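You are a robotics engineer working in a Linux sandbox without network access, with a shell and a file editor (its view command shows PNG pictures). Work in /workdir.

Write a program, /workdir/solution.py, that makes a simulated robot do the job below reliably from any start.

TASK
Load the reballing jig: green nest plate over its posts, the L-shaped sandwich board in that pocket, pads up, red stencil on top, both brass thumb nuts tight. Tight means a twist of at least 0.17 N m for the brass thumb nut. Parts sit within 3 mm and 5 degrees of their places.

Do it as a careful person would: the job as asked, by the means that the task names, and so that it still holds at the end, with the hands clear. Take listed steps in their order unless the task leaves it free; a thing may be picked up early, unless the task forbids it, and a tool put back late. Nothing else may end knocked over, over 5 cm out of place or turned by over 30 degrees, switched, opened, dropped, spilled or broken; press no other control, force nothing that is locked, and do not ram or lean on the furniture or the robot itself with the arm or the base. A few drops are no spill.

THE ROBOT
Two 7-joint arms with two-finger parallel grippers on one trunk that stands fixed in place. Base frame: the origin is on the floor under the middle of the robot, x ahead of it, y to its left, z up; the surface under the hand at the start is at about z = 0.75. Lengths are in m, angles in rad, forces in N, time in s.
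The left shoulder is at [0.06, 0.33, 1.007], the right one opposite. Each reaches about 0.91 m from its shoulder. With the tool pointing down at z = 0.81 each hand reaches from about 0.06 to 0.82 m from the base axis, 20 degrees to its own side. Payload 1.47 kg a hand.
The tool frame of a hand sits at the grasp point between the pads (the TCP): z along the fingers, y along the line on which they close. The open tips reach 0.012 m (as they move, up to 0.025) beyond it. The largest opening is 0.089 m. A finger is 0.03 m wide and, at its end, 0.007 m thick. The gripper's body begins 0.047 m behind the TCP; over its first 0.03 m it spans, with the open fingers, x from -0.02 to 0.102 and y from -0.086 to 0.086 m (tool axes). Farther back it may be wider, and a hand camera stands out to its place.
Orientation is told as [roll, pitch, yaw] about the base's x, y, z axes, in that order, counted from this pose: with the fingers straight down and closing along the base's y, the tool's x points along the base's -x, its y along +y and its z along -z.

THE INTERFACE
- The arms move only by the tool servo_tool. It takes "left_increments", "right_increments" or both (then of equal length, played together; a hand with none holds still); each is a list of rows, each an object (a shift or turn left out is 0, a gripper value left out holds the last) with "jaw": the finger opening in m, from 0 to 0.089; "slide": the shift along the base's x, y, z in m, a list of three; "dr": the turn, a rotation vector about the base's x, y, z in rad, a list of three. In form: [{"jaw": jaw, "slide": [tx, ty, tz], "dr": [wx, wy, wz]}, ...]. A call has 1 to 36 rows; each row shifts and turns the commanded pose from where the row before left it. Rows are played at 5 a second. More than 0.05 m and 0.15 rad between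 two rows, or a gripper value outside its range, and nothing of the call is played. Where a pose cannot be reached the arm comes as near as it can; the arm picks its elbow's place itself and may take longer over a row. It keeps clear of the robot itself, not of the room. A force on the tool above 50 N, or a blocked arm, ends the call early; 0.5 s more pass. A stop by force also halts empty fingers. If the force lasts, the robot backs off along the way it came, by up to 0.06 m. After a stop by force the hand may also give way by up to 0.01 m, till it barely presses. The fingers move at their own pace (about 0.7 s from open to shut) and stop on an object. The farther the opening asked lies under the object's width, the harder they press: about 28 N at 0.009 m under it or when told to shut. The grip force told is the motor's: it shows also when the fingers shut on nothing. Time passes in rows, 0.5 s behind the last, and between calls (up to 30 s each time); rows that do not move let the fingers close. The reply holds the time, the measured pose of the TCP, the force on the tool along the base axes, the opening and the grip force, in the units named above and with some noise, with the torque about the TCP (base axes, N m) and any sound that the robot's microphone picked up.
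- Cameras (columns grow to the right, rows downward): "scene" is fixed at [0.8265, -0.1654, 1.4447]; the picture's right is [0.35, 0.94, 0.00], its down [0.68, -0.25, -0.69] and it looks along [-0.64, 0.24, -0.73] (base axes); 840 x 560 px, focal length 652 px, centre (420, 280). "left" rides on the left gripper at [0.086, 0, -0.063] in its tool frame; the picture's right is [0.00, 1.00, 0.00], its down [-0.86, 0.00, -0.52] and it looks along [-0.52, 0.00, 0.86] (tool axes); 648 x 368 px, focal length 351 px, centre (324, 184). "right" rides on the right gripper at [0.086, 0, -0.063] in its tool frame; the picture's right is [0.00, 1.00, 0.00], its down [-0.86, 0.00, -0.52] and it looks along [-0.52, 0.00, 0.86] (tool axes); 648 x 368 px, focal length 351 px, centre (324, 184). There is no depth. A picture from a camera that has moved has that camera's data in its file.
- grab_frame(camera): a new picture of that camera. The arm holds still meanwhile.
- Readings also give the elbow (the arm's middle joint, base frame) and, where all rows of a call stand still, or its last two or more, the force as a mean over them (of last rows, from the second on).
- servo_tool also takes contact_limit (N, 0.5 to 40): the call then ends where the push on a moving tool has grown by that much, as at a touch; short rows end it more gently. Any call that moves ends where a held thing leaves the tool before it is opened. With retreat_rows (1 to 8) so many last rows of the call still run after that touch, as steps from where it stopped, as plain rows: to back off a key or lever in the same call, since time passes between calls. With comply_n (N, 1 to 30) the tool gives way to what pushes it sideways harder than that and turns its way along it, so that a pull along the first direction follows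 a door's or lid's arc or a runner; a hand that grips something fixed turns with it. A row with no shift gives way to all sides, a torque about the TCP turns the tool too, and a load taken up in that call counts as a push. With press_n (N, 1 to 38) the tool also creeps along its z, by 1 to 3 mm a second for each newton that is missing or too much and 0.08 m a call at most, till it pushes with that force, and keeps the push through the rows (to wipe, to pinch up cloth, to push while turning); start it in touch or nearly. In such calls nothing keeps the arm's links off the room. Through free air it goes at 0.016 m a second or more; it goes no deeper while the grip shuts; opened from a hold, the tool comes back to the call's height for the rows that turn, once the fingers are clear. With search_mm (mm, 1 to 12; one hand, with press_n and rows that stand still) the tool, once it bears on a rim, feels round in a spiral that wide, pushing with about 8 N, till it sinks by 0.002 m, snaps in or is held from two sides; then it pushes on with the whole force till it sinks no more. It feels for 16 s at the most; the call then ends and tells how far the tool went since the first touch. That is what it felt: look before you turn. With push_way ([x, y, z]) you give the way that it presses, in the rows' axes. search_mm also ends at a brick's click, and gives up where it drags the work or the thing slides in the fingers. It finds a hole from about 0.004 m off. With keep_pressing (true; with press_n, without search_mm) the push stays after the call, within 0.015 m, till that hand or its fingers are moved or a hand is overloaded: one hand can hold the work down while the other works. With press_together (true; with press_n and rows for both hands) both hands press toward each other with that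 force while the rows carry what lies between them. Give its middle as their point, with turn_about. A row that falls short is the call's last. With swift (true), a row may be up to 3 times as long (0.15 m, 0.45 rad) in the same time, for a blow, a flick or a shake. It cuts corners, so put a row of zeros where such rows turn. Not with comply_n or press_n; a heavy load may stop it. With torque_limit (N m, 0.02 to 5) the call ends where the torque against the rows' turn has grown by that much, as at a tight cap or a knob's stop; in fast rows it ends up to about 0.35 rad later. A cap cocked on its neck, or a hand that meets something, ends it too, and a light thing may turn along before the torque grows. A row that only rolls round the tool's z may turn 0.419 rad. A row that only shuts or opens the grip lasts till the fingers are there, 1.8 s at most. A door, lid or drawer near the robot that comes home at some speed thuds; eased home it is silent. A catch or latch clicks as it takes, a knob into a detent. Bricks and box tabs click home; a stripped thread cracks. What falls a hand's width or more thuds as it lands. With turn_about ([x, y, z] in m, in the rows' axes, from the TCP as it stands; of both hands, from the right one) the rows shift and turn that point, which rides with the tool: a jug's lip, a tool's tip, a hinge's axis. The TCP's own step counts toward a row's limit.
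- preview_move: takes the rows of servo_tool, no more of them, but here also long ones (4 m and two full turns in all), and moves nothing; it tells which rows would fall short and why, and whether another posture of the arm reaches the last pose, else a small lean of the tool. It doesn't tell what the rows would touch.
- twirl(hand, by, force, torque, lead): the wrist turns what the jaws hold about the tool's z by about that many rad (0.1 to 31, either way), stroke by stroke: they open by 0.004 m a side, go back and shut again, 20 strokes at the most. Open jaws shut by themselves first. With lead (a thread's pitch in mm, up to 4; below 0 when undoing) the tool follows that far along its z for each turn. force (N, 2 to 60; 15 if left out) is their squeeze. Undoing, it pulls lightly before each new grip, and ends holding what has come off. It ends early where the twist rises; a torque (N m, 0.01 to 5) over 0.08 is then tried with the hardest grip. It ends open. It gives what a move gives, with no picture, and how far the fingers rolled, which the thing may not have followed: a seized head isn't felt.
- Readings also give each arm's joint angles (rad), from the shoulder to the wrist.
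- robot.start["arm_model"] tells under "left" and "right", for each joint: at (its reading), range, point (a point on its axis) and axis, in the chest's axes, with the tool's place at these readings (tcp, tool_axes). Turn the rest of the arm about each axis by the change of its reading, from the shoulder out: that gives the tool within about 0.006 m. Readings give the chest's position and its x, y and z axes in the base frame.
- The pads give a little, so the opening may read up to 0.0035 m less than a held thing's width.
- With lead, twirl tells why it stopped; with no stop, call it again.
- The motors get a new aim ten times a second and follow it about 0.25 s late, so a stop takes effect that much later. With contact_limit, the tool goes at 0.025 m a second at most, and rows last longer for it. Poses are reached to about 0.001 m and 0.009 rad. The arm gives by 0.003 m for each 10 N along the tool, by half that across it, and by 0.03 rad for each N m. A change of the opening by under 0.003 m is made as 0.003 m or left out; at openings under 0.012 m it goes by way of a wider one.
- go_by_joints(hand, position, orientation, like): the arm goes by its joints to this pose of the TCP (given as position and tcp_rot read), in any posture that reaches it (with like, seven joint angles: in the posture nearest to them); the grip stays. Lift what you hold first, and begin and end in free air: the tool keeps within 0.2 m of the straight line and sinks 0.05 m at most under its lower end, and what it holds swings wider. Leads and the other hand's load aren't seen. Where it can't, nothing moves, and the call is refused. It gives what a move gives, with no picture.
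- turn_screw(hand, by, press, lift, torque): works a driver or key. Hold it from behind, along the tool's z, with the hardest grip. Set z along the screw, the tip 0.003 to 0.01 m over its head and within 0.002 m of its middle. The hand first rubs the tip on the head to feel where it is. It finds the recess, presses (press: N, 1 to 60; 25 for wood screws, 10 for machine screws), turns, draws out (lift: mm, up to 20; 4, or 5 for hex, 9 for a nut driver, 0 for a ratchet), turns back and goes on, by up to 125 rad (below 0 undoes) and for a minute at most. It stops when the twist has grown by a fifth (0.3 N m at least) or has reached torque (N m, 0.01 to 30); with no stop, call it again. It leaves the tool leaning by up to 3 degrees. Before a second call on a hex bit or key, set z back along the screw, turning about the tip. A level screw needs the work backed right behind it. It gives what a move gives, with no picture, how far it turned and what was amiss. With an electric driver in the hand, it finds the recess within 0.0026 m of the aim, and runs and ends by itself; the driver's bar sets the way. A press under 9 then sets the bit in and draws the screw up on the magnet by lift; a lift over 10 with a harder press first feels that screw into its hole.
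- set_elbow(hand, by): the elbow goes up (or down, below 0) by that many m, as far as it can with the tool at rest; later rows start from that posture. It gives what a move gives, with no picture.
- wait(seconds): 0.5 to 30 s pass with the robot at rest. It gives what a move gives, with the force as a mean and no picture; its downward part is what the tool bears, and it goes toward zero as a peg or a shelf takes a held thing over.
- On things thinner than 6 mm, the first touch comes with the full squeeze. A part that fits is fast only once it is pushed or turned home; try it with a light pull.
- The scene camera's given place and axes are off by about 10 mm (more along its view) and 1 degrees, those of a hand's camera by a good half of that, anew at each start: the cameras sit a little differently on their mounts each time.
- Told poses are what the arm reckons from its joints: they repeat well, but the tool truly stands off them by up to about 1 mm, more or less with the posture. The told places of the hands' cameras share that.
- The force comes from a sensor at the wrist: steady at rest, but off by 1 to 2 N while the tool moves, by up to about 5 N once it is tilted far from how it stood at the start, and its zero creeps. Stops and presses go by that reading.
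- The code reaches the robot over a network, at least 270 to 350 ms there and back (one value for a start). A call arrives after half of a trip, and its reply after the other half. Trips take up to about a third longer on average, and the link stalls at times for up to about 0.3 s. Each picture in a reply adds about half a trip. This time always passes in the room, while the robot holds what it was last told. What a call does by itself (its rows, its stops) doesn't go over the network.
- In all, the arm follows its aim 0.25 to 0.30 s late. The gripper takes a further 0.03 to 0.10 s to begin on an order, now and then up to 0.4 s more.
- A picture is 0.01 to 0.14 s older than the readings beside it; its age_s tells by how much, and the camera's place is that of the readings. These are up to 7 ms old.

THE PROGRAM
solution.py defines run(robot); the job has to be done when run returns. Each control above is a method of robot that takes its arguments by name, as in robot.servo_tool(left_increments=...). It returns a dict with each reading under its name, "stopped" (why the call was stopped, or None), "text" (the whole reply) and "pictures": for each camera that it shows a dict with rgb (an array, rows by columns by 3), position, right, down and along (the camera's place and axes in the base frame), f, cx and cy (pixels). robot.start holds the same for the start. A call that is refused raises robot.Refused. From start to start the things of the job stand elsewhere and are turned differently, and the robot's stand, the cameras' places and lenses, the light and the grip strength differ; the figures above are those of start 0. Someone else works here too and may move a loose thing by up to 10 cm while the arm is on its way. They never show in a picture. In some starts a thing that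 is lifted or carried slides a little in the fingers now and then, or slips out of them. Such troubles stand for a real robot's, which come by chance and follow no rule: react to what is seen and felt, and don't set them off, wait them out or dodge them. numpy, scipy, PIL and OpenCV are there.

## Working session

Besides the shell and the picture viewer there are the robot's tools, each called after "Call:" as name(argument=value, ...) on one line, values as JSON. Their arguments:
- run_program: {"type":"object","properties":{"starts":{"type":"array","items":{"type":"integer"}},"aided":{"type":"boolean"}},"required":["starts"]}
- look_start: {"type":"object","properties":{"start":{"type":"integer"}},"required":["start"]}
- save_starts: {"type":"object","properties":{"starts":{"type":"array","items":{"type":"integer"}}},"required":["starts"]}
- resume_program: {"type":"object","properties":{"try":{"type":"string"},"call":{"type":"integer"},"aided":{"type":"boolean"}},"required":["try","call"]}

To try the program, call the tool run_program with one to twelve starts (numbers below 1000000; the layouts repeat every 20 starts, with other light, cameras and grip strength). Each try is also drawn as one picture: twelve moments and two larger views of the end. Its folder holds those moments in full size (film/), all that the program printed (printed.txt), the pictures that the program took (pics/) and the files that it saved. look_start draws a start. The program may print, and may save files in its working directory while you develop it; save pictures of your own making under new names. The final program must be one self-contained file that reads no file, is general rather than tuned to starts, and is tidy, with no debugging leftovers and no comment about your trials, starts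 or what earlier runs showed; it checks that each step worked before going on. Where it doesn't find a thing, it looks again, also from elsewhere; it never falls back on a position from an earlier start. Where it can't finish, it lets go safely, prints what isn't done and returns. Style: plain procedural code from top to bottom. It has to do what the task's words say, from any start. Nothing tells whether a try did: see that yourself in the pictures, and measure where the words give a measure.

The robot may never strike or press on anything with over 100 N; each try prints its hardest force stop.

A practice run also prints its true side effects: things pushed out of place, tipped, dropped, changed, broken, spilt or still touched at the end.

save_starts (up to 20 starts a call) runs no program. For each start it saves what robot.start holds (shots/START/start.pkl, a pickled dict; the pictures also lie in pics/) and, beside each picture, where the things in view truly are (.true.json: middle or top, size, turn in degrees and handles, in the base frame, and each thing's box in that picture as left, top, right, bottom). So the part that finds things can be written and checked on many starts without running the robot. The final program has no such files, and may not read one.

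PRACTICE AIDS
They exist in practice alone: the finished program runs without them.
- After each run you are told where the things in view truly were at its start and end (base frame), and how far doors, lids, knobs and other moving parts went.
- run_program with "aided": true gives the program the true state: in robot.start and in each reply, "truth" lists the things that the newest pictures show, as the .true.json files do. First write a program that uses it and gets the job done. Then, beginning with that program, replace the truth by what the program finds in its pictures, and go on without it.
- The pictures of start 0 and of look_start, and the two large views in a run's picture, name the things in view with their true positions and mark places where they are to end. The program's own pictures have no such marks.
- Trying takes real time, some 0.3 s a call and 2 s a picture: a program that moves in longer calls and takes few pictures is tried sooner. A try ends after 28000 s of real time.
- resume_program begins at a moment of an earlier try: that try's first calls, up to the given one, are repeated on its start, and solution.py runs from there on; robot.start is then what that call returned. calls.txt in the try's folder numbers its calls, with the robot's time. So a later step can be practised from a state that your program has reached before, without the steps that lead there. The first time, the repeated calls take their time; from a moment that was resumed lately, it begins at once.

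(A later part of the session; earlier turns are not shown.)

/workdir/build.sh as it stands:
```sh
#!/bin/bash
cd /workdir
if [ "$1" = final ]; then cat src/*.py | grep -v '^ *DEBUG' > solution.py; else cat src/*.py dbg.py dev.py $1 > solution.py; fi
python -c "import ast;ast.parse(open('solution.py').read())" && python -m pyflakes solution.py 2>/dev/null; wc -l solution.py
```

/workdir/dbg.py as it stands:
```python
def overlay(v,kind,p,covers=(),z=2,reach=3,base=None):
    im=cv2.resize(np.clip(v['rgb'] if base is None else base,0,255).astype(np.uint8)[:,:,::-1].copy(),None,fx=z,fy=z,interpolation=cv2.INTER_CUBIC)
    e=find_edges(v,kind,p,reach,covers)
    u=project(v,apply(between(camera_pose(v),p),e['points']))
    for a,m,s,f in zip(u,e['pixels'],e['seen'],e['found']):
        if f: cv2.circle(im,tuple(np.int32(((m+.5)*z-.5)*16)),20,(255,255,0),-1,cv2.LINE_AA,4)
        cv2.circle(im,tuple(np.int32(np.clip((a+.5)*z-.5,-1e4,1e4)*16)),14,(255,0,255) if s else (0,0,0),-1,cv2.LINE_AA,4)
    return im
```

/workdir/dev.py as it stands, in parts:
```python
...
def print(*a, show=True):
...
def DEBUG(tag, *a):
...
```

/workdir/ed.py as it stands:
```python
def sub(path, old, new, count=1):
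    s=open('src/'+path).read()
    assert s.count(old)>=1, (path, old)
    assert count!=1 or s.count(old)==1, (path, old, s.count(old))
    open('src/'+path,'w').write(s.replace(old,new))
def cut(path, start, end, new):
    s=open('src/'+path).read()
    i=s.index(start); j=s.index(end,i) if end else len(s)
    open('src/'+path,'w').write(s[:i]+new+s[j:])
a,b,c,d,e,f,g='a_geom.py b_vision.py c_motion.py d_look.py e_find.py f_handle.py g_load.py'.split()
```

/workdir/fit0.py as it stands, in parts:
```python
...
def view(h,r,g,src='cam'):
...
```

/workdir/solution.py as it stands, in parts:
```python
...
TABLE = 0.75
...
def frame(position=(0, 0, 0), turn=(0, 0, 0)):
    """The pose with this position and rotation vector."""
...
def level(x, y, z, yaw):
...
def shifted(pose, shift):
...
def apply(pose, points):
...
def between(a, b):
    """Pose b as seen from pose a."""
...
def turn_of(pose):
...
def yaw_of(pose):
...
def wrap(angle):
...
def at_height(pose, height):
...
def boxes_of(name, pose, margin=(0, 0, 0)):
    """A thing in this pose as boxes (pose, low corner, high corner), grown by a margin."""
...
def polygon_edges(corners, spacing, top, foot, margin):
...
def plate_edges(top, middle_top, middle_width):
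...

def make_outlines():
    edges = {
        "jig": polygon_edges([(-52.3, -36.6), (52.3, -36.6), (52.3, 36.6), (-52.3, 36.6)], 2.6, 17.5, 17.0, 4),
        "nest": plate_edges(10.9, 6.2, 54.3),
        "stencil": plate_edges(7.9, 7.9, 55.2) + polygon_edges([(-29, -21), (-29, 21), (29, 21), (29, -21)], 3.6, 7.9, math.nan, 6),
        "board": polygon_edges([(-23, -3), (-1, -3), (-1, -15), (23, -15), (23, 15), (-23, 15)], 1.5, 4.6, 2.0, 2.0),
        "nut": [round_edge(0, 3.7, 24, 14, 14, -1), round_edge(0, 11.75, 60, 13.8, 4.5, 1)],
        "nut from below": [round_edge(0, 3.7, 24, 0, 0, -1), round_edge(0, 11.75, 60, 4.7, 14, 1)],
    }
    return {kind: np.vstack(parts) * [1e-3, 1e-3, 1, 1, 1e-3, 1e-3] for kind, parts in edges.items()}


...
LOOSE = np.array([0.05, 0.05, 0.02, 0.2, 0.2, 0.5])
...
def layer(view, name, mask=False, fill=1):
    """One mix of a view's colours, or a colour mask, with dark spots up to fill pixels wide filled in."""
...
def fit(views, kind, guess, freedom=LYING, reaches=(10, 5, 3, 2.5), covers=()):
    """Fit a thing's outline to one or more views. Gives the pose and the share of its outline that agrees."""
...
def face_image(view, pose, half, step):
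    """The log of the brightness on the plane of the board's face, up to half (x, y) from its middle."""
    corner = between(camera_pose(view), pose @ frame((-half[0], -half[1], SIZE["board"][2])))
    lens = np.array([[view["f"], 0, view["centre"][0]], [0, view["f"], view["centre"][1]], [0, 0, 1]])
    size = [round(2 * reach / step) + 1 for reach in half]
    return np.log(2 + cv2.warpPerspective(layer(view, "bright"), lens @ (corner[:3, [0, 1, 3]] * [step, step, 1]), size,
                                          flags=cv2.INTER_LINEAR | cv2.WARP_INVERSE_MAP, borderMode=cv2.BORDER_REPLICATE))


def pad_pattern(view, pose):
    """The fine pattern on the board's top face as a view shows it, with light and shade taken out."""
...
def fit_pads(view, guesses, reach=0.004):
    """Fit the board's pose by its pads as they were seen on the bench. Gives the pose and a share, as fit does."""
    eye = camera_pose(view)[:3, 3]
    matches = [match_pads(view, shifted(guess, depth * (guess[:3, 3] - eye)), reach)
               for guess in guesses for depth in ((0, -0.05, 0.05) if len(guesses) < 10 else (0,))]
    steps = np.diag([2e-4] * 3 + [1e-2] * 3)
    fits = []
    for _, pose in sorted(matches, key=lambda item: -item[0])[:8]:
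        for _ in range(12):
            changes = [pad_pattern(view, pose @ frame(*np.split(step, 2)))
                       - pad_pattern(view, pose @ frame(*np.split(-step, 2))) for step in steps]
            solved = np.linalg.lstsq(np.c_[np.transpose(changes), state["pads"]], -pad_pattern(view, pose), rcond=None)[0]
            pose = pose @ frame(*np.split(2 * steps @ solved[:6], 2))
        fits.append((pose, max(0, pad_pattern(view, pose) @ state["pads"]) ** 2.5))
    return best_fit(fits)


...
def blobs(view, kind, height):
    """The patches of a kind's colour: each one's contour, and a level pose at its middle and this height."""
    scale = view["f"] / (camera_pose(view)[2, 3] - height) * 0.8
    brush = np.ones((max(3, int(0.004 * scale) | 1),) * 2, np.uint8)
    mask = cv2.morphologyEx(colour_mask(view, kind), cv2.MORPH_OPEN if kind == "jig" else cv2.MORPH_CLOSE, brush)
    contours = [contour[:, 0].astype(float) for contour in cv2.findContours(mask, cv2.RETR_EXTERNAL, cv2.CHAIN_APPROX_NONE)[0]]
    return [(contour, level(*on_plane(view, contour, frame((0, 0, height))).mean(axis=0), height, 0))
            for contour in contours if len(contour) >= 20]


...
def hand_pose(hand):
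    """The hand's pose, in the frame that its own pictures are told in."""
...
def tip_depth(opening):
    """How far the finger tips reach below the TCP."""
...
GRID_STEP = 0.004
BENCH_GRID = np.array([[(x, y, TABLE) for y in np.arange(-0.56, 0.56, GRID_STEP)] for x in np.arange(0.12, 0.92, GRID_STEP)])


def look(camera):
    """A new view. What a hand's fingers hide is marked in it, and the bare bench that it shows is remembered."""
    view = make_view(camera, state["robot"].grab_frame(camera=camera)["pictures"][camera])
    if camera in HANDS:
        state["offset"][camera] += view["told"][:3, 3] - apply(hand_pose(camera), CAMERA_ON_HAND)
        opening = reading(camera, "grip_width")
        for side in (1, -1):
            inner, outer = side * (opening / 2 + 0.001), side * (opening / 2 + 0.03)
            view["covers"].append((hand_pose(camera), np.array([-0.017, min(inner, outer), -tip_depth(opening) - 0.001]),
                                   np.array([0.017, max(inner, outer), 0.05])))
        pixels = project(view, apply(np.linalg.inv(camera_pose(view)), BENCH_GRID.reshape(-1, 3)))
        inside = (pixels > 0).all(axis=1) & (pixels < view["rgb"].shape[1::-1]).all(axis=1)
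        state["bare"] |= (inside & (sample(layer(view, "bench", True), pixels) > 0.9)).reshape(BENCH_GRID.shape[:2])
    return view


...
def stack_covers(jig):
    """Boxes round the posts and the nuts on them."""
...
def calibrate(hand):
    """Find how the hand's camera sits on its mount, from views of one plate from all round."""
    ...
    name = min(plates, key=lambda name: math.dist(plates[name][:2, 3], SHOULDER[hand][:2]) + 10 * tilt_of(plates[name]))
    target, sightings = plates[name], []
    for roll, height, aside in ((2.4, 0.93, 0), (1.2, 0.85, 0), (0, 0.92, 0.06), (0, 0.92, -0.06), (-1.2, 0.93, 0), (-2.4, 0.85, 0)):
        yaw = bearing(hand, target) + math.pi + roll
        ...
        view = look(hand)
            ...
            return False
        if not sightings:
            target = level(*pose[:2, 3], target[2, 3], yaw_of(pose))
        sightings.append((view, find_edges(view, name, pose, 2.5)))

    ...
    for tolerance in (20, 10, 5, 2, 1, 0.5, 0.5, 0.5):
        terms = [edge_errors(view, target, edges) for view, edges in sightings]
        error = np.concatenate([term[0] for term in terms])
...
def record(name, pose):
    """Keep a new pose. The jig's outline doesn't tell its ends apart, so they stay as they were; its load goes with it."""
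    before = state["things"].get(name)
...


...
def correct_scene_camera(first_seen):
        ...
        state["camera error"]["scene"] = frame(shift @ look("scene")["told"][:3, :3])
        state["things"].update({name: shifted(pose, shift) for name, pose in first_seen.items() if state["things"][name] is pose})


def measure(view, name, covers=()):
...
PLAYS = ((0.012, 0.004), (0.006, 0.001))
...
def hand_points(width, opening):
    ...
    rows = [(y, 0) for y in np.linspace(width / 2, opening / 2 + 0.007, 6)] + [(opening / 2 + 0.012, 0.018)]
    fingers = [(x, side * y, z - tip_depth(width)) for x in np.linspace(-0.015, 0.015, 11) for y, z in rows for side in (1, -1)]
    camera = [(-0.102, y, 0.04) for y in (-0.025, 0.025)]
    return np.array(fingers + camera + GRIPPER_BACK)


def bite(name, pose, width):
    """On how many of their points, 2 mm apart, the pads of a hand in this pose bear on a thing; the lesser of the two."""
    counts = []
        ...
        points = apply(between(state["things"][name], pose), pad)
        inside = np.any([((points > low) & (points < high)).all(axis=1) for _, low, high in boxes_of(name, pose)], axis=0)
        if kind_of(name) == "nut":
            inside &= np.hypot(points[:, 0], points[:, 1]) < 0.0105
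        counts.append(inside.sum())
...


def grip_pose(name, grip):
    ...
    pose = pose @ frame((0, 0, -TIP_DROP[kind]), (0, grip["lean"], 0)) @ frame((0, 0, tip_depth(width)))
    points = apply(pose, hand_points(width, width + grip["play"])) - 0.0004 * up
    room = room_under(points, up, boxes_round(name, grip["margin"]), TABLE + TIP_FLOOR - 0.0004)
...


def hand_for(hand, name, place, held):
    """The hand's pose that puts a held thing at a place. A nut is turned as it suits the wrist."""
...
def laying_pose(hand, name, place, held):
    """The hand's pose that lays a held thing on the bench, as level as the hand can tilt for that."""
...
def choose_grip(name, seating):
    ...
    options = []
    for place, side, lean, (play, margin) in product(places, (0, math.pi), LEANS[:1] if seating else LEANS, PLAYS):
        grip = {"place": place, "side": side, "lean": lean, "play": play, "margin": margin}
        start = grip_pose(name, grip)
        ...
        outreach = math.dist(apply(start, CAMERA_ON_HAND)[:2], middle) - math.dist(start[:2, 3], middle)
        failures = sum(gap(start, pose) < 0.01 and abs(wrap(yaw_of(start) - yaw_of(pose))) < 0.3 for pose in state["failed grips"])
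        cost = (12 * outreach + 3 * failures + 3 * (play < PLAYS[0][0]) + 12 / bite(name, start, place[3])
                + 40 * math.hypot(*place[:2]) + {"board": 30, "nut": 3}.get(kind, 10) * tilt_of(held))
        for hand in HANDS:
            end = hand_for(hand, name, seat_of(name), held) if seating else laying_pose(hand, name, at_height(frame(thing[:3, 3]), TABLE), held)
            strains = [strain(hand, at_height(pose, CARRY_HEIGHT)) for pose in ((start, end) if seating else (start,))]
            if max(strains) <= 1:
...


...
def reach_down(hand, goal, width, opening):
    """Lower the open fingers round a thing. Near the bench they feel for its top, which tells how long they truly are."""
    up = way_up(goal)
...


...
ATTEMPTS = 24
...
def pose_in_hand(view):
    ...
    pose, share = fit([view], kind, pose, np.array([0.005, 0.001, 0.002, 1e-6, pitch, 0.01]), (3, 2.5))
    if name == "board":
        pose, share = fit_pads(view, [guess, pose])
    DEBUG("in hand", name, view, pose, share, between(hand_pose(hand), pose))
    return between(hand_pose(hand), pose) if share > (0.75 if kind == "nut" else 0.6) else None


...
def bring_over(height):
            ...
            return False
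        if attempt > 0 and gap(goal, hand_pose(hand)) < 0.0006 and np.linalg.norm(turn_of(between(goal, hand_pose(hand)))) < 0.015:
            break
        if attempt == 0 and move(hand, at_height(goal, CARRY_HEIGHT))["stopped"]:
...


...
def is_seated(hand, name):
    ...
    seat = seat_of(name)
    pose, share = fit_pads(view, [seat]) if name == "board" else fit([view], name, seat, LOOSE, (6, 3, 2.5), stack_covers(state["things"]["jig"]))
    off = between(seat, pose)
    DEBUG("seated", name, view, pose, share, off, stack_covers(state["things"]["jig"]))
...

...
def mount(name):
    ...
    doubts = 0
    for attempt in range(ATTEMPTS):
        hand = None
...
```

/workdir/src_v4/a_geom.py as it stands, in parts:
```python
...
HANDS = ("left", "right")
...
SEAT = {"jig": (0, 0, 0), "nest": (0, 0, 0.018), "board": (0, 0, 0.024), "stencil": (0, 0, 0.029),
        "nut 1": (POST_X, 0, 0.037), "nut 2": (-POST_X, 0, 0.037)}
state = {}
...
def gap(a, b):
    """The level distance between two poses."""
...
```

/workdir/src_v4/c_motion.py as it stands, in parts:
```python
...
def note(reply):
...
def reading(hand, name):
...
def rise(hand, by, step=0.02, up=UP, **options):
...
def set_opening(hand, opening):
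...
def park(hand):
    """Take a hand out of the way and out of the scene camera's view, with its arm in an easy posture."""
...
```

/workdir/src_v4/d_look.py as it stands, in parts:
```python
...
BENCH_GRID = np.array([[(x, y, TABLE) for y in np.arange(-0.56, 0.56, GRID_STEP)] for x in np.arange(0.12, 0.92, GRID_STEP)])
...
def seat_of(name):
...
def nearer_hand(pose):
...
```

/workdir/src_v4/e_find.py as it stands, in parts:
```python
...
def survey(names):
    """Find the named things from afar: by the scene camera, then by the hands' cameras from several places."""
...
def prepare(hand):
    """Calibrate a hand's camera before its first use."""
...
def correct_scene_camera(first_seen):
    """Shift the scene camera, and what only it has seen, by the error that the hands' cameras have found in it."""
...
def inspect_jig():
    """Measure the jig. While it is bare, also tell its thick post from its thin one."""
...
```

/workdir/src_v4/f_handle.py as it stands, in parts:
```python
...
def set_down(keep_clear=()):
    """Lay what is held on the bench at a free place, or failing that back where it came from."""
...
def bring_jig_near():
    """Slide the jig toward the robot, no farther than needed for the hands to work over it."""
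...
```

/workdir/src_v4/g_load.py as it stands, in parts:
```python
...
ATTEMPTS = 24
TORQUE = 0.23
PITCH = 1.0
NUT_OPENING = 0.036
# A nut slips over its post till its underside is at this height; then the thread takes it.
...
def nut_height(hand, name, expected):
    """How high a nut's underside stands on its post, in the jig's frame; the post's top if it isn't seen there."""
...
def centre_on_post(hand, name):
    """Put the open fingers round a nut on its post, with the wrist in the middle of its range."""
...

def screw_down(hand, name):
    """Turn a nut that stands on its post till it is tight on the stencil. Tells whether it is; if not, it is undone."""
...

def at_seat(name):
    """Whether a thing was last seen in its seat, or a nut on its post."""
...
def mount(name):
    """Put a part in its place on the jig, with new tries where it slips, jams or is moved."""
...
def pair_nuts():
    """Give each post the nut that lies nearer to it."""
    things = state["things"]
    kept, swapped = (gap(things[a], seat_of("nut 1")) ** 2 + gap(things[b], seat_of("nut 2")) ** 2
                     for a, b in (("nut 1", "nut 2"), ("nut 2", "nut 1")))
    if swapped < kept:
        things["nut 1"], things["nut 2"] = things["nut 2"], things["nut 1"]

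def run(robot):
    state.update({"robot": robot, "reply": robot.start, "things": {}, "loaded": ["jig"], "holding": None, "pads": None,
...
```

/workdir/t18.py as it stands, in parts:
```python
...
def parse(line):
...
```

```bash
cd /workdir; d=runs/020_start1003; grep -v '^   \.' $d/debug.txt | awk '/twirl/{c++} c>=4' | cut -c1-170 | head -70; echo; for d in runs/0{19,20,21,25,26,27}_*; do echo $d $(grep -E 'set_opening' $d/debug.txt | grep -o ' g [0-9]*' | awk '$2>15{printf "%s ", $2}' | cut -c1-80); done
```

```text
[631] twirl 3.543 4 the twist at the wrist rose to the torque asked for
[634] #56 measure stencil right [415.8  21.2 779. ] [-0.  -0.  90.5] share 0.98 | [-0.  -0.3 -0. ] [-0.   -0.    0.01]
[640] #57 measure stencil right [415.7  21.2 779. ] [-0.   -0.   90.53] share 1.00 | [-0.1  0.1 -0. ] [-0.   -0.    0.03]
[640] #58 nut height nut 1 right [415.5  60.2 787.3] [-0.    0.   90.53] share 0.94 | [-0.  -0.2  0.3] [0. 0. 0.]
The nut 1 is in its place.
[645] #59 measure nut right [ 434.8 -194.2  750. ] [ 0.   -0.   91.07] share 0.94 | [15.8  7.8 -0. ] [ 0.    0.   91.07]
[650] #60 measure nut right [ 435. -194.  750.] [ 0. -0. -0.] share 0.92 | [ 0.1  0.2 -0. ] [ 0. -0. -0.]
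[655] touch 0.0003 [-0.2, -0.6, -0.1]
[657] reached {'place': (0, 0, 1.832595714594046, 0.024), 'side': 3.141592653589793, 'lean': 0, 'play': 0.012, 'margin': 0.004} -0.0001 -0.0001 [  0.1   0.  -29.2] [ 0.  
TEST DROP nut 2 at [ 436.1 -128.6  841.3] [ -0.    -0.   -95.91]
The nut 2 has slipped out of the fingers.
[670] #61 measure nut right [ 428.3 -201.5  750. ] [ 0.   -0.   49.35] share 0.76 | [ -7.8 -72.9  -0. ] [ 0.   -0.   49.35]
      TRUE [0.427, -0.205, 0.757] yaw 142.0 tilt 180 [0.75, 0.764]
[676] #62 measure nut right [ 426.9 -201.8  747.4] [ 7.54 -8.52 90.08] share 0.99 | [-1.4 -0.3 -2.6] [ 7.54 -8.52 90.08]
      TRUE [0.427, -0.205, 0.757] yaw 142.0 tilt 180 [0.75, 0.764]
[678] #63 measure nut right [ 426.8 -202.3  750. ] [ 0.   -0.    0.11] share 0.86 | [-0.1  0.   2.6] [-10.22   0.61   0.05]
      TRUE [0.427, -0.205, 0.757] yaw 142.0 tilt 180 [0.75, 0.764]
[684] #64 measure nut right [ 426.2 -201.3  750. ] [0. 0. 0.] share 0.77 | [-0.6  1.  -0. ] [0. 0. 0.]
      TRUE [0.427, -0.205, 0.757] yaw 142.0 tilt 180 [0.75, 0.764]
[694] touch 0.0001 [0.1, -0.6, -0.1]
[695] reached {'place': (0, 0, 1.832595714594046, 0.024), 'side': 3.141592653589793, 'lean': 0, 'play': 0.012, 'margin': 0.004} 0.0005 -0.0003 [ -0.5   0.  -29.1] [ 0.  0
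TEST DROP nut 2 at [ 425.5 -200.9  804.3] [ -0.24   0.19 -75.  ]
The nut 2 has slipped out of the fingers.
[709] #65 measure nut right [ 427.8 -204.4  750. ] [-0. -0. -0.] share 0.82 | [ 2.3 -3.5 -0. ] [-0. -0. -0.]
      TRUE [0.426, -0.205, 0.757] yaw 142.0 tilt 180 [0.75, 0.764]
[720] #66 measure stencil left [416.9  20.4 779. ] [ 0.    0.   90.38] share 1.00 | [-0.8 -1.1  0. ] [ 0.   -0.   -0.14]
[730] #67 measure nut right [ 426.3 -202.2  750. ] [-0.  0. -0.] share 0.86 | [-1.5  2.2 -0. ] [-0.  0. -0.]
      TRUE [0.426, -0.205, 0.757] yaw 142.0 tilt 180 [0.75, 0.764]
[735] #68 measure nut right [ 425.9 -201.4  750. ] [  0.    -0.   106.15] share 0.81 | [-0.4  0.8 -0. ] [  0.    -0.   106.15]
      TRUE [0.426, -0.205, 0.757] yaw 142.0 tilt 180 [0.75, 0.764]
[742] touch 0.0002 [0.3, -0.8, 0.2]
[743] reached {'place': (0, 0, 1.832595714594046, 0.024), 'side': 3.141592653589793, 'lean': 0, 'play': 0.012, 'margin': 0.004} 0.0004 -0.0006 [ -0.4   0.  -29. ] [ 0.  0
[750] #69 in hand nut 2 right [438.4  -0.  807.6] [  0.12  -0.04 -63.88] share 0.69 | [  1.4   0.1 -31.9] [ 0.  0. 75.]
      TRUE [0.438, -0.001, 0.818] yaw 78.0 tilt 179 [0.811, 0.825]
[750] #70 measure stencil right [415.4  21.1 779. ] [-0.    0.   90.49] share 1.00 | [0.7 1.4 0. ] [0.  0.  0.1]
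[759] #71 in hand nut 2 right [415.2 -17.8 800.3] [  0.12  -0.04 -63.83] share 0.70 | [  2.5   0.  -32.9] [ 0.  0. 75.]
      TRUE [0.415, -0.018, 0.811] yaw 78.0 tilt 179 [0.804, 0.818]
[759] #72 measure stencil right [415.3  20.9 779. ] [ 0.    0.   90.56] share 1.00 | [-0.2  0.1  0. ] [ 0.   -0.    0.08]
[763] lowered nut 2 -0.005
[763] #73 measure stencil right [415.4  20.6 779. ] [-0.   -0.   90.51] share 1.00 | [-0.3 -0.1  0. ] [-0.    0.   -0.05]
[763] #74 nut height nut 2 right [414.7 -18.4 787.9] [-0.   -0.   90.51] share 0.65 | [-0.   1.1 -4.9] [-0. -0. -0.]
      TRUE [0.415, -0.019, 0.799] yaw 78.0 tilt 179 [0.792, 0.806]
[767] #75 measure stencil right [415.2  20.6 779. ] [ 0.    0.   90.56] share 1.00 | [0.  0.2 0. ] [ 0.   -0.    0.05]
[821] twirl 13.003 6 None
[823] #76 measure stencil right [415.5  20.6 779. ] [ 0.  -0.  90.7] share 1.00 | [-0.1 -0.3  0. ] [ 0.   -0.    0.14]
[877] twirl 13.003 6 None
[879] #77 measure stencil right [415.5  20.2 779. ] [ 0.    0.   91.12] share 1.00 | [-0.3  0.   0. ] [ 0.   -0.    0.42]
[934] twirl 13.003 6 None
[935] #78 measure stencil right [415.6  20.1 779. ] [ 0.    0.   91.22] share 1.00 | [-0.1 -0.1  0. ] [ 0.  -0.   0.1]
[988] twirl 13.003 6 None
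[990] #79 measure stencil right [415.8  19.7 779. ] [ 0.   -0.   91.48] share 1.00 | [-0.4 -0.2  0. ] [-0.   -0.    0.26]
[1041] twirl 13.003 6 None
[1043] #80 measure stencil right [415.7  19.6 779. ] [ 0.   -0.   91.67] share 1.00 | [-0.1  0.2  0. ] [ 0.   -0.    0.19]
[1094] twirl 13.003 6 None
[1096] #81 measure stencil right [416.1  19.2 779. ] [ 0.   -0.   91.98] share 1.00 | [-0.5 -0.4  0. ] [ 0.   -0.    0.31]
[1146] twirl 13.003 6 None
[1148] #82 measure stencil right [416.   18.9 779. ] [ 0.   -0.   92.04] share 1.00 | [-0.3  0.1  0. ] [ 0.   -0.    0.06]
[1198] twirl 13.003 6 None
[1200] #83 measure stencil right [416.2  18.7 779. ] [ 0.    0.   92.08] share 1.00 | [-0.2 -0.1  0. ] [ 0.   -0.    0.03]
The nut 2 doesn't sit right.
[1221] #84 measure nut right [416.6 -22.1 779.2] [7.69 1.22 0.  ] share 0.81 | [ 0.8 -3.7 -7.8] [7.69 1.22 0.  ]
      TRUE [0.416, -0.021, 0.794] yaw 83.0 tilt 180 [0.787, 0.801]
[1227] #85 measure stencil right [416.   18.8 779. ] [-0.   -0.   92.05] share 1.00 | [0.1 0.2 0. ] [-0.    0.   -0.03]
[1278] twirl 13.003 6 None
[1280] #86 measure stencil right [415.9  18.3 779. ] [ 0.    0.   92.35] share 1.00 | [-0.5  0.1  0. ] [ 0.  -0.   0.3]
[1330] twirl 13.003 6 None
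[1332] #87 measure stencil right [416.   18.1 779. ] [ 0.   -0.   92.44] share 1.00 | [-0.1 -0.1 -0. ] [-0.   -0.    0.08]
[1386] twirl 13.003 6 None
[1388] #88 measure stencil right [416.4  18.  779. ] [ 0.   -0.   92.55] share 1.00 | [-0.2 -0.5 -0. ] [-0.   -0.    0.11]
[1439] twirl 13.003 6 None

runs/019_start28 26 26 26 26 26 26 25 25 25 25 25 25 26 27
runs/019_start30 26 26 24 24 25 25 24 26 25 26
runs/019_start39 26 26 26 26 24 24 26 27 24 24 25 25 24 23
runs/020_start1001 26 26 26 26 26 26 26 26 24 25 25 25 25 25 25 26 23 24 23 22 24 24 24 25 23 23 25
runs/020_start1002 26 26 27 27 24 24 25 25 26 26 25 25
runs/020_start1003 24 24 23 24 24 24 21 22 23 23 23 22 23 23 23 23 22 22 23 23 19 19 21 21 22 22 22
runs/020_start1004 22 22 23 23 22 21 23 23 22 22 20 21 21 21 22 22 22 21 21 21 22 22 20 20 20 21 21
runs/021_start1000 25 24 25 25 24 24 23 24 24 25
runs/021_start1007 23 22 22 22 22 22 21 22 22 22 21 22
runs/021_start1008 24 24 24 25 25 24 16 17 24 24 25 25
runs/021_start1011 26 25 25 25 26 25 25 26 26 26
runs/025_start1000 25 25 25 25 26 26 24 24 23 24 26 26
runs/025_start1006 21 20 20 20 21 20 22 22 21 21
runs/025_start1007 23 22 23 23 22 23 22 21 23 23 23 23 22 22
runs/025_start1008 25 25 25 25 23 24 25 25 24 24
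runs/025_start1010 24 24 23 22 21 20 22 22 22 21 22 22 23 23
runs/025_start1011 26 25 25 25 26 26 24 24 25 25
runs/026_start1011 27 27 25 26 26 26 23 24 26 25
runs/027_start1012 24 24 22 23
runs/027_start1013 25 25
runs/027_start1014 24 24 27 26
```

```bash
cd /workdir; cat > /tmp/e.py <<'EOF'
exec(open('ed.py').read())
sub(g, '''TORQUE = 0.23
PITCH = 1.0
''', '''NUTS = ("nut 1", "nut 2")
# Twists: for each call that runs a nut down, the most that is tried on it, and what it then has to bear.
RUN_DOWN_TORQUES = (0.2, 0.2, 0.2, 0.2, 0.14)
FINGER_TIGHT, TIGHT = 0.3, 0.19
PITCH = 1.0
''')
cut(g, 'def screw_down(', 'def at_seat(', '''def twist(hand, name, by, torque):
    """Turn a nut down its post. Tells whether its twist rose to this torque."""
    centre_on_post(hand, name)
    reply = note(state["robot"].twirl(hand=hand, by=by, force=20, torque=torque, lead=PITCH))
    DEBUG("twirl", reply["fingers rolled"], reply["strokes"], reply["stopped"], torque)
    return "torque asked for" in (reply["stopped"] or "")


def screw_down(hand, name):
    """Turn a nut that stands on its post till it bears on the stencil. Tells whether it does; if not, it is undone."""
    turned = 0
    for torque in RUN_DOWN_TORQUES:
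        bears = twist(hand, name, 13, torque)
        turned += abs(state["reply"]["fingers rolled"])
        if "nothing" in (state["reply"]["stopped"] or ""):
            return False
        if bears:
            centre_on_post(hand, name)
            rise(hand, 0.015)
            if nut_height(hand, name, SEAT[name][2]) < SEAT[name][2] + 0.0018:
                return True
            break
    while turned > -math.pi:
        centre_on_post(hand, name)
        note(state["robot"].twirl(hand=hand, by=-13, force=30, lead=-PITCH))
        turned -= 13
        if reading(hand, "grasp_force") > 8:
            set_opening(hand, NUT_OPENING)
            break
    return False


def tighten(name):
    """Turn a nut that is down as hard as the fingers can. Tells whether it then bears the twist that it has to."""
    hand = nearer_hand(seat_of(name))
    return any(twist(hand, name, 1.0, FINGER_TIGHT) or twist(hand, name, 0.6, TIGHT) for _ in range(4))


''')
cut(g, 'def run(robot):', None, '''def load_jig():
    survey(["nest", "stencil", "jig", "board", *NUTS])
    first_seen = dict(state["things"])
    for hand in HANDS:
        prepare(hand)
    inspect_jig()
    correct_scene_camera(first_seen)
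    bring_jig_near()
    for name in ("nest", "board", "stencil"):
        mount(name)
    pair_nuts()
    for name in NUTS:
        mount(name)
    state["tight"] = [name for name in reversed(NUTS) if tighten(name)]


def clear_hands():
    if state["holding"]:
        set_down()
    for hand in HANDS:
        park(hand)


def run(robot):
    state.update({"robot": robot, "reply": robot.start, "things": {}, "loaded": ["jig"], "tight": [],
                  "holding": None, "pads": None, "doubted": [], "failed grips": [], "parked": set(),
                  "calibrated": set(), "bare": np.zeros(BENCH_GRID.shape[:2], bool),
                  "tip error": {hand: 0.001 for hand in HANDS},
                  "offset": {hand: np.zeros(3) for hand in HANDS},
                  "camera error": {camera: np.eye(4) for camera in HANDS + ("scene",)}})
    for step in (load_jig, clear_hands):
        try:
            step()
        except (RuntimeError, np.linalg.LinAlgError, robot.Refused) as trouble:
            print("Stopped:", trouble)
    undone = [f"the {name} isn't in its place" for name in SEAT if name not in state["loaded"]]
    undone += [f"the {name} isn't tight" for name in NUTS if name not in state["tight"]]
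    print("Not done: " + ", ".join(undone) if undone else "The jig is loaded and both nuts are tight.")
''')
sub(g, '''    kept, swapped = (gap(things[a], seat_of("nut 1")) ** 2 + gap(things[b], seat_of("nut 2")) ** 2
                     for a, b in (("nut 1", "nut 2"), ("nut 2", "nut 1")))
''', '''    kept, swapped = (gap(things[a], seat_of("nut 1")) ** 2 + gap(things[b], seat_of("nut 2")) ** 2
                     for a, b in (NUTS, NUTS[::-1]))
''')
EOF
python /tmp/e.py; ./build.sh; awk 'length>120{print FILENAME":"FNR": "length}' src/*.py; python -m pyflakes --version
```

```text
1673 solution.py
src/b_vision.py:39: 132
src/b_vision.py:226: 122
src/b_vision.py:258: 122
src/b_vision.py:280: 127
src/d_look.py:6: 125
src/d_look.py:17: 121
src/d_look.py:63: 133
src/e_find.py:48: 123
src/e_find.py:108: 130
src/f_handle.py:39: 128
src/f_handle.py:45: 122
src/f_handle.py:51: 122
src/f_handle.py:108: 131
src/f_handle.py:112: 144
src/f_handle.py:128: 122
src/f_handle.py:240: 123
src/g_load.py:56: 131
src/g_load.py:109: 146
python3.13: No module named pyflakes
```

```bash
cd /workdir; cat > /tmp/e.py <<'EOF'
exec(open('ed.py').read())
sub(b, '''        "stencil": plate_edges(7.9, 7.9, 55.2) + polygon_edges([(-29, -21), (-29, 21), (29, 21), (29, -21)], 3.6, 7.9, math.nan, 6),
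''', '''        "stencil": plate_edges(7.9, 7.9, 55.2) + window,
''')
sub(b, '''def make_outlines():
''', '''def make_outlines():
    window = polygon_edges([(-29, -21), (-29, 21), (29, 21), (29, -21)], 3.6, 7.9, math.nan, 6)
''')
sub(b, '''    return np.log(2 + cv2.warpPerspective(layer(view, "bright"), lens @ (corner[:3, [0, 1, 3]] * [step, step, 1]), size,
                                          flags=cv2.INTER_LINEAR | cv2.WARP_INVERSE_MAP, borderMode=cv2.BORDER_REPLICATE))
''', '''    face = cv2.warpPerspective(layer(view, "bright"), lens @ (corner[:3, [0, 1, 3]] * [step, step, 1]), size,
                               flags=cv2.INTER_LINEAR | cv2.WARP_INVERSE_MAP, borderMode=cv2.BORDER_REPLICATE)
    return np.log(2 + face)
''')
sub(b, '''            solved = np.linalg.lstsq(np.c_[np.transpose(changes), state["pads"]], -pad_pattern(view, pose), rcond=None)[0]
''', '''            terms = np.c_[np.transpose(changes), state["pads"]]
            solved = np.linalg.lstsq(terms, -pad_pattern(view, pose), rcond=None)[0]
''')
sub(b, '''    contours = [contour[:, 0].astype(float) for contour in cv2.findContours(mask, cv2.RETR_EXTERNAL, cv2.CHAIN_APPROX_NONE)[0]]
''', '''    traced = cv2.findContours(mask, cv2.RETR_EXTERNAL, cv2.CHAIN_APPROX_NONE)[0]
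    contours = [contour[:, 0].astype(float) for contour in traced]
''')
sub(d, '''BENCH_GRID = np.array([[(x, y, TABLE) for y in np.arange(-0.56, 0.56, GRID_STEP)] for x in np.arange(0.12, 0.92, GRID_STEP)])
''', '''BENCH_GRID = np.array([[(x, y, TABLE) for y in np.arange(-0.56, 0.56, GRID_STEP)]
                       for x in np.arange(0.12, 0.92, GRID_STEP)])
# The views for calibrating a hand's camera: the wrist's roll, the hand's height and its offset to the side.
CALIBRATION_VIEWS = ((2.4, 0.93, 0), (1.2, 0.85, 0), (0, 0.92, 0.06), (0, 0.92, -0.06),
                     (-1.2, 0.93, 0), (-2.4, 0.85, 0))
''')
sub(d, '''in ((2.4, 0.93, 0), (1.2, 0.85, 0), (0, 0.92, 0.06), (0, 0.92, -0.06), (-1.2, 0.93, 0), (-2.4, 0.85, 0)):''', '''in CALIBRATION_VIEWS:''')
sub(d, '''            inner, outer = side * (opening / 2 + 0.001), side * (opening / 2 + 0.03)
            view["covers"].append((hand_pose(camera), np.array([-0.017, min(inner, outer), -tip_depth(opening) - 0.001]),
                                   np.array([0.017, max(inner, outer), 0.05])))
''', '''            low, high = sorted(side * (opening / 2 + reach) for reach in (0.001, 0.03))
            view["covers"].append((hand_pose(camera), np.array([-0.017, low, -tip_depth(opening) - 0.001]),
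                                   np.array([0.017, high, 0.05])))
''')
sub(d, '''    target, sightings = plates[name], []
''', '''    target, seen = plates[name], []
''')
sub(d, '''        if not sightings:
''', '''        if not seen:
''')
sub(d, "sightings.append((view", "seen.append((view")
sub(d, "for view, edges in sightings]", "for view, edges in seen]")
sub(e, '''    """Keep a new pose. The jig's outline doesn't tell its ends apart, so they stay as they were; its load goes with it."""''',
 '''    """Keep a new pose. The jig's ends, which its outline doesn't tell apart, stay as before; its load goes with it."""''')
sub(e, '''        state["things"].update({name: shifted(pose, shift) for name, pose in first_seen.items() if state["things"][name] is pose})
''', '''        state["things"].update({name: shifted(pose, shift) for name, pose in first_seen.items()
                                if state["things"][name] is pose})
''')
sub(f, '''    fingers = [(x, side * y, z - tip_depth(width)) for x in np.linspace(-0.015, 0.015, 11) for y, z in rows for side in (1, -1)]
''', '''    fingers = [(x, side * y, z - tip_depth(width))
               for x in np.linspace(-0.015, 0.015, 11) for y, z in rows for side in (1, -1)]
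''')
sub(f, '''    """On how many of their points, 2 mm apart, the pads of a hand in this pose bear on a thing; the lesser of the two."""''',
'''    """On how many of its points, 2 mm apart, the worse placed pad of a hand in this pose bears on a thing."""''')
sub(f, '''        inside = np.any([((points > low) & (points < high)).all(axis=1) for _, low, high in boxes_of(name, pose)], axis=0)
''', '''        inside = np.any([((points > low) & (points < high)).all(axis=1)
                         for _, low, high in boxes_of(name, pose)], axis=0)
''')
sub(f, '''        failures = sum(gap(start, pose) < 0.01 and abs(wrap(yaw_of(start) - yaw_of(pose))) < 0.3 for pose in state["failed grips"])
''', '''        failures = sum(gap(start, pose) < 0.01 and abs(wrap(yaw_of(start) - yaw_of(pose))) < 0.3
                       for pose in state["failed grips"])
''')
sub(f, '''            end = hand_for(hand, name, seat_of(name), held) if seating else laying_pose(hand, name, at_height(frame(thing[:3, 3]), TABLE), held)
''', '''            if seating:
                end = hand_for(hand, name, seat_of(name), held)
            else:
                end = laying_pose(hand, name, at_height(frame(thing[:3, 3]), TABLE), held)
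''')
sub(f, '''    """Lower the open fingers round a thing. Near the bench they feel for its top, which tells how long they truly are."""''',
'''    """Lower the open fingers round a thing. Near the bench they feel for it, which tells how long they truly are."""''')
sub(g, '''        if attempt > 0 and gap(goal, hand_pose(hand)) < 0.0006 and np.linalg.norm(turn_of(between(goal, hand_pose(hand)))) < 0.015:
''', '''        turn_left = np.linalg.norm(turn_of(between(goal, hand_pose(hand))))
        if attempt > 0 and gap(goal, hand_pose(hand)) < 0.0006 and turn_left < 0.015:
''')
sub(g, '''    pose, share = fit_pads(view, [seat]) if name == "board" else fit([view], name, seat, LOOSE, (6, 3, 2.5), stack_covers(state["things"]["jig"]))
''', '''    if name == "board":
        pose, share = fit_pads(view, [seat])
    else:
        pose, share = fit([view], name, seat, LOOSE, (6, 3, 2.5), stack_covers(state["things"]["jig"]))
''')
EOF
python /tmp/e.py; ./build.sh final; awk 'length>120{print FILENAME":"FNR": "length": "$0}' solution.py
cat > lint.py <<'EOF'
import ast,sys,builtins,collections
t=ast.parse(open('solution.py').read())
top={}
for n in t.body:
    if isinstance(n,ast.FunctionDef): top.setdefault(n.name,[]).append(n)
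    elif isinstance(n,ast.Assign):
        for x in ast.walk(n):
            if isinstance(x,ast.Name) and isinstance(x.ctx,ast.Store) and x.id.isupper() or isinstance(x,ast.Name) and x.id=='state' and isinstance(x.ctx,ast.Store): top.setdefault(x.id,[]).append(n)
    elif isinstance(n,(ast.Import,ast.ImportFrom)):
        for a in n.names: top.setdefault(a.asname or a.name,[]).append(n)
loads=collections.Counter(x.id for x in ast.walk(t) if isinstance(x,ast.Name) and isinstance(x.ctx,ast.Load))
print('unused',[k for k in top if not loads[k]],'dups',[k for k,v in top.items() if len(v)>1])
for n in t.body:
    if isinstance(n,ast.FunctionDef):
        st={x.id for x in ast.walk(n) if isinstance(x,ast.Name) and isinstance(x.ctx,ast.Store)}|{a.arg for x in ast.walk(n) if isinstance(x,ast.arguments) for a in x.args+([x.kwarg] if x.kwarg else [])}
        ld={x.id for x in ast.walk(n) if isinstance(x,ast.Name) and isinstance(x.ctx,ast.Load)}
        if st-ld-{'_'}: print(n.name,'unused locals',st-ld-{'_'})
        if ld-st-set(top)-set(dir(builtins)): print(n.name,'UNDEFINED',ld-st-set(top)-set(dir(builtins)))
        if st&set(top): print(n.name,'shadows',st&set(top))
EOF
python lint.py; ./build.sh
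```

```text
1598 solution.py
solution.py:1214: 123:     return np.vstack([apply(level(0, 0, 0, yaw) @ pose, list(product(np.linspace(-a, a, 15), np.linspace(-b, b, 15), [0])))
unused ['run'] dups []
choose_grip shadows {'play'}
mount unused locals {'attempt'}
run UNDEFINED {'trouble'}
1692 solution.py
```

```bash
cd /workdir; cat > /tmp/e.py <<'EOF'
exec(open('ed.py').read())
sub(f, '''    return np.vstack([apply(level(0, 0, 0, yaw) @ pose, list(product(np.linspace(-a, a, 15), np.linspace(-b, b, 15), [0])))
                      for pose, a, b in areas])
''', '''    square = np.array(list(product(np.linspace(-1, 1, 15), np.linspace(-1, 1, 15), [0])))
    return np.vstack([apply(level(0, 0, 0, yaw) @ pose, square * [a, b, 0]) for pose, a, b in areas])
''')
sub(f, '''lean, (play, margin) in product''', '''lean, (slack, margin) in product''')
sub(f, '''"play": play, "margin"''', '''"slack": slack, "margin"''')
sub(f, '''3 * (play < PLAYS[0][0])''', '''3 * (slack < PLAYS[0][0])''')
sub(f, '''grip["play"]''', '''grip["slack"]''', 0)
sub(f, '''PLAYS''', '''SLACKS''', 0)
sub(g, '''    for attempt in range(ATTEMPTS):''', '''    for _ in range(ATTEMPTS):''')
EOF
python /tmp/e.py; ./build.sh final; awk 'length>120{print FILENAME":"FNR": "length": "$0}' solution.py; python lint.py; ./build.sh
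```

```text
1598 solution.py
unused ['run'] dups []
run UNDEFINED {'trouble'}
1692 solution.py
```

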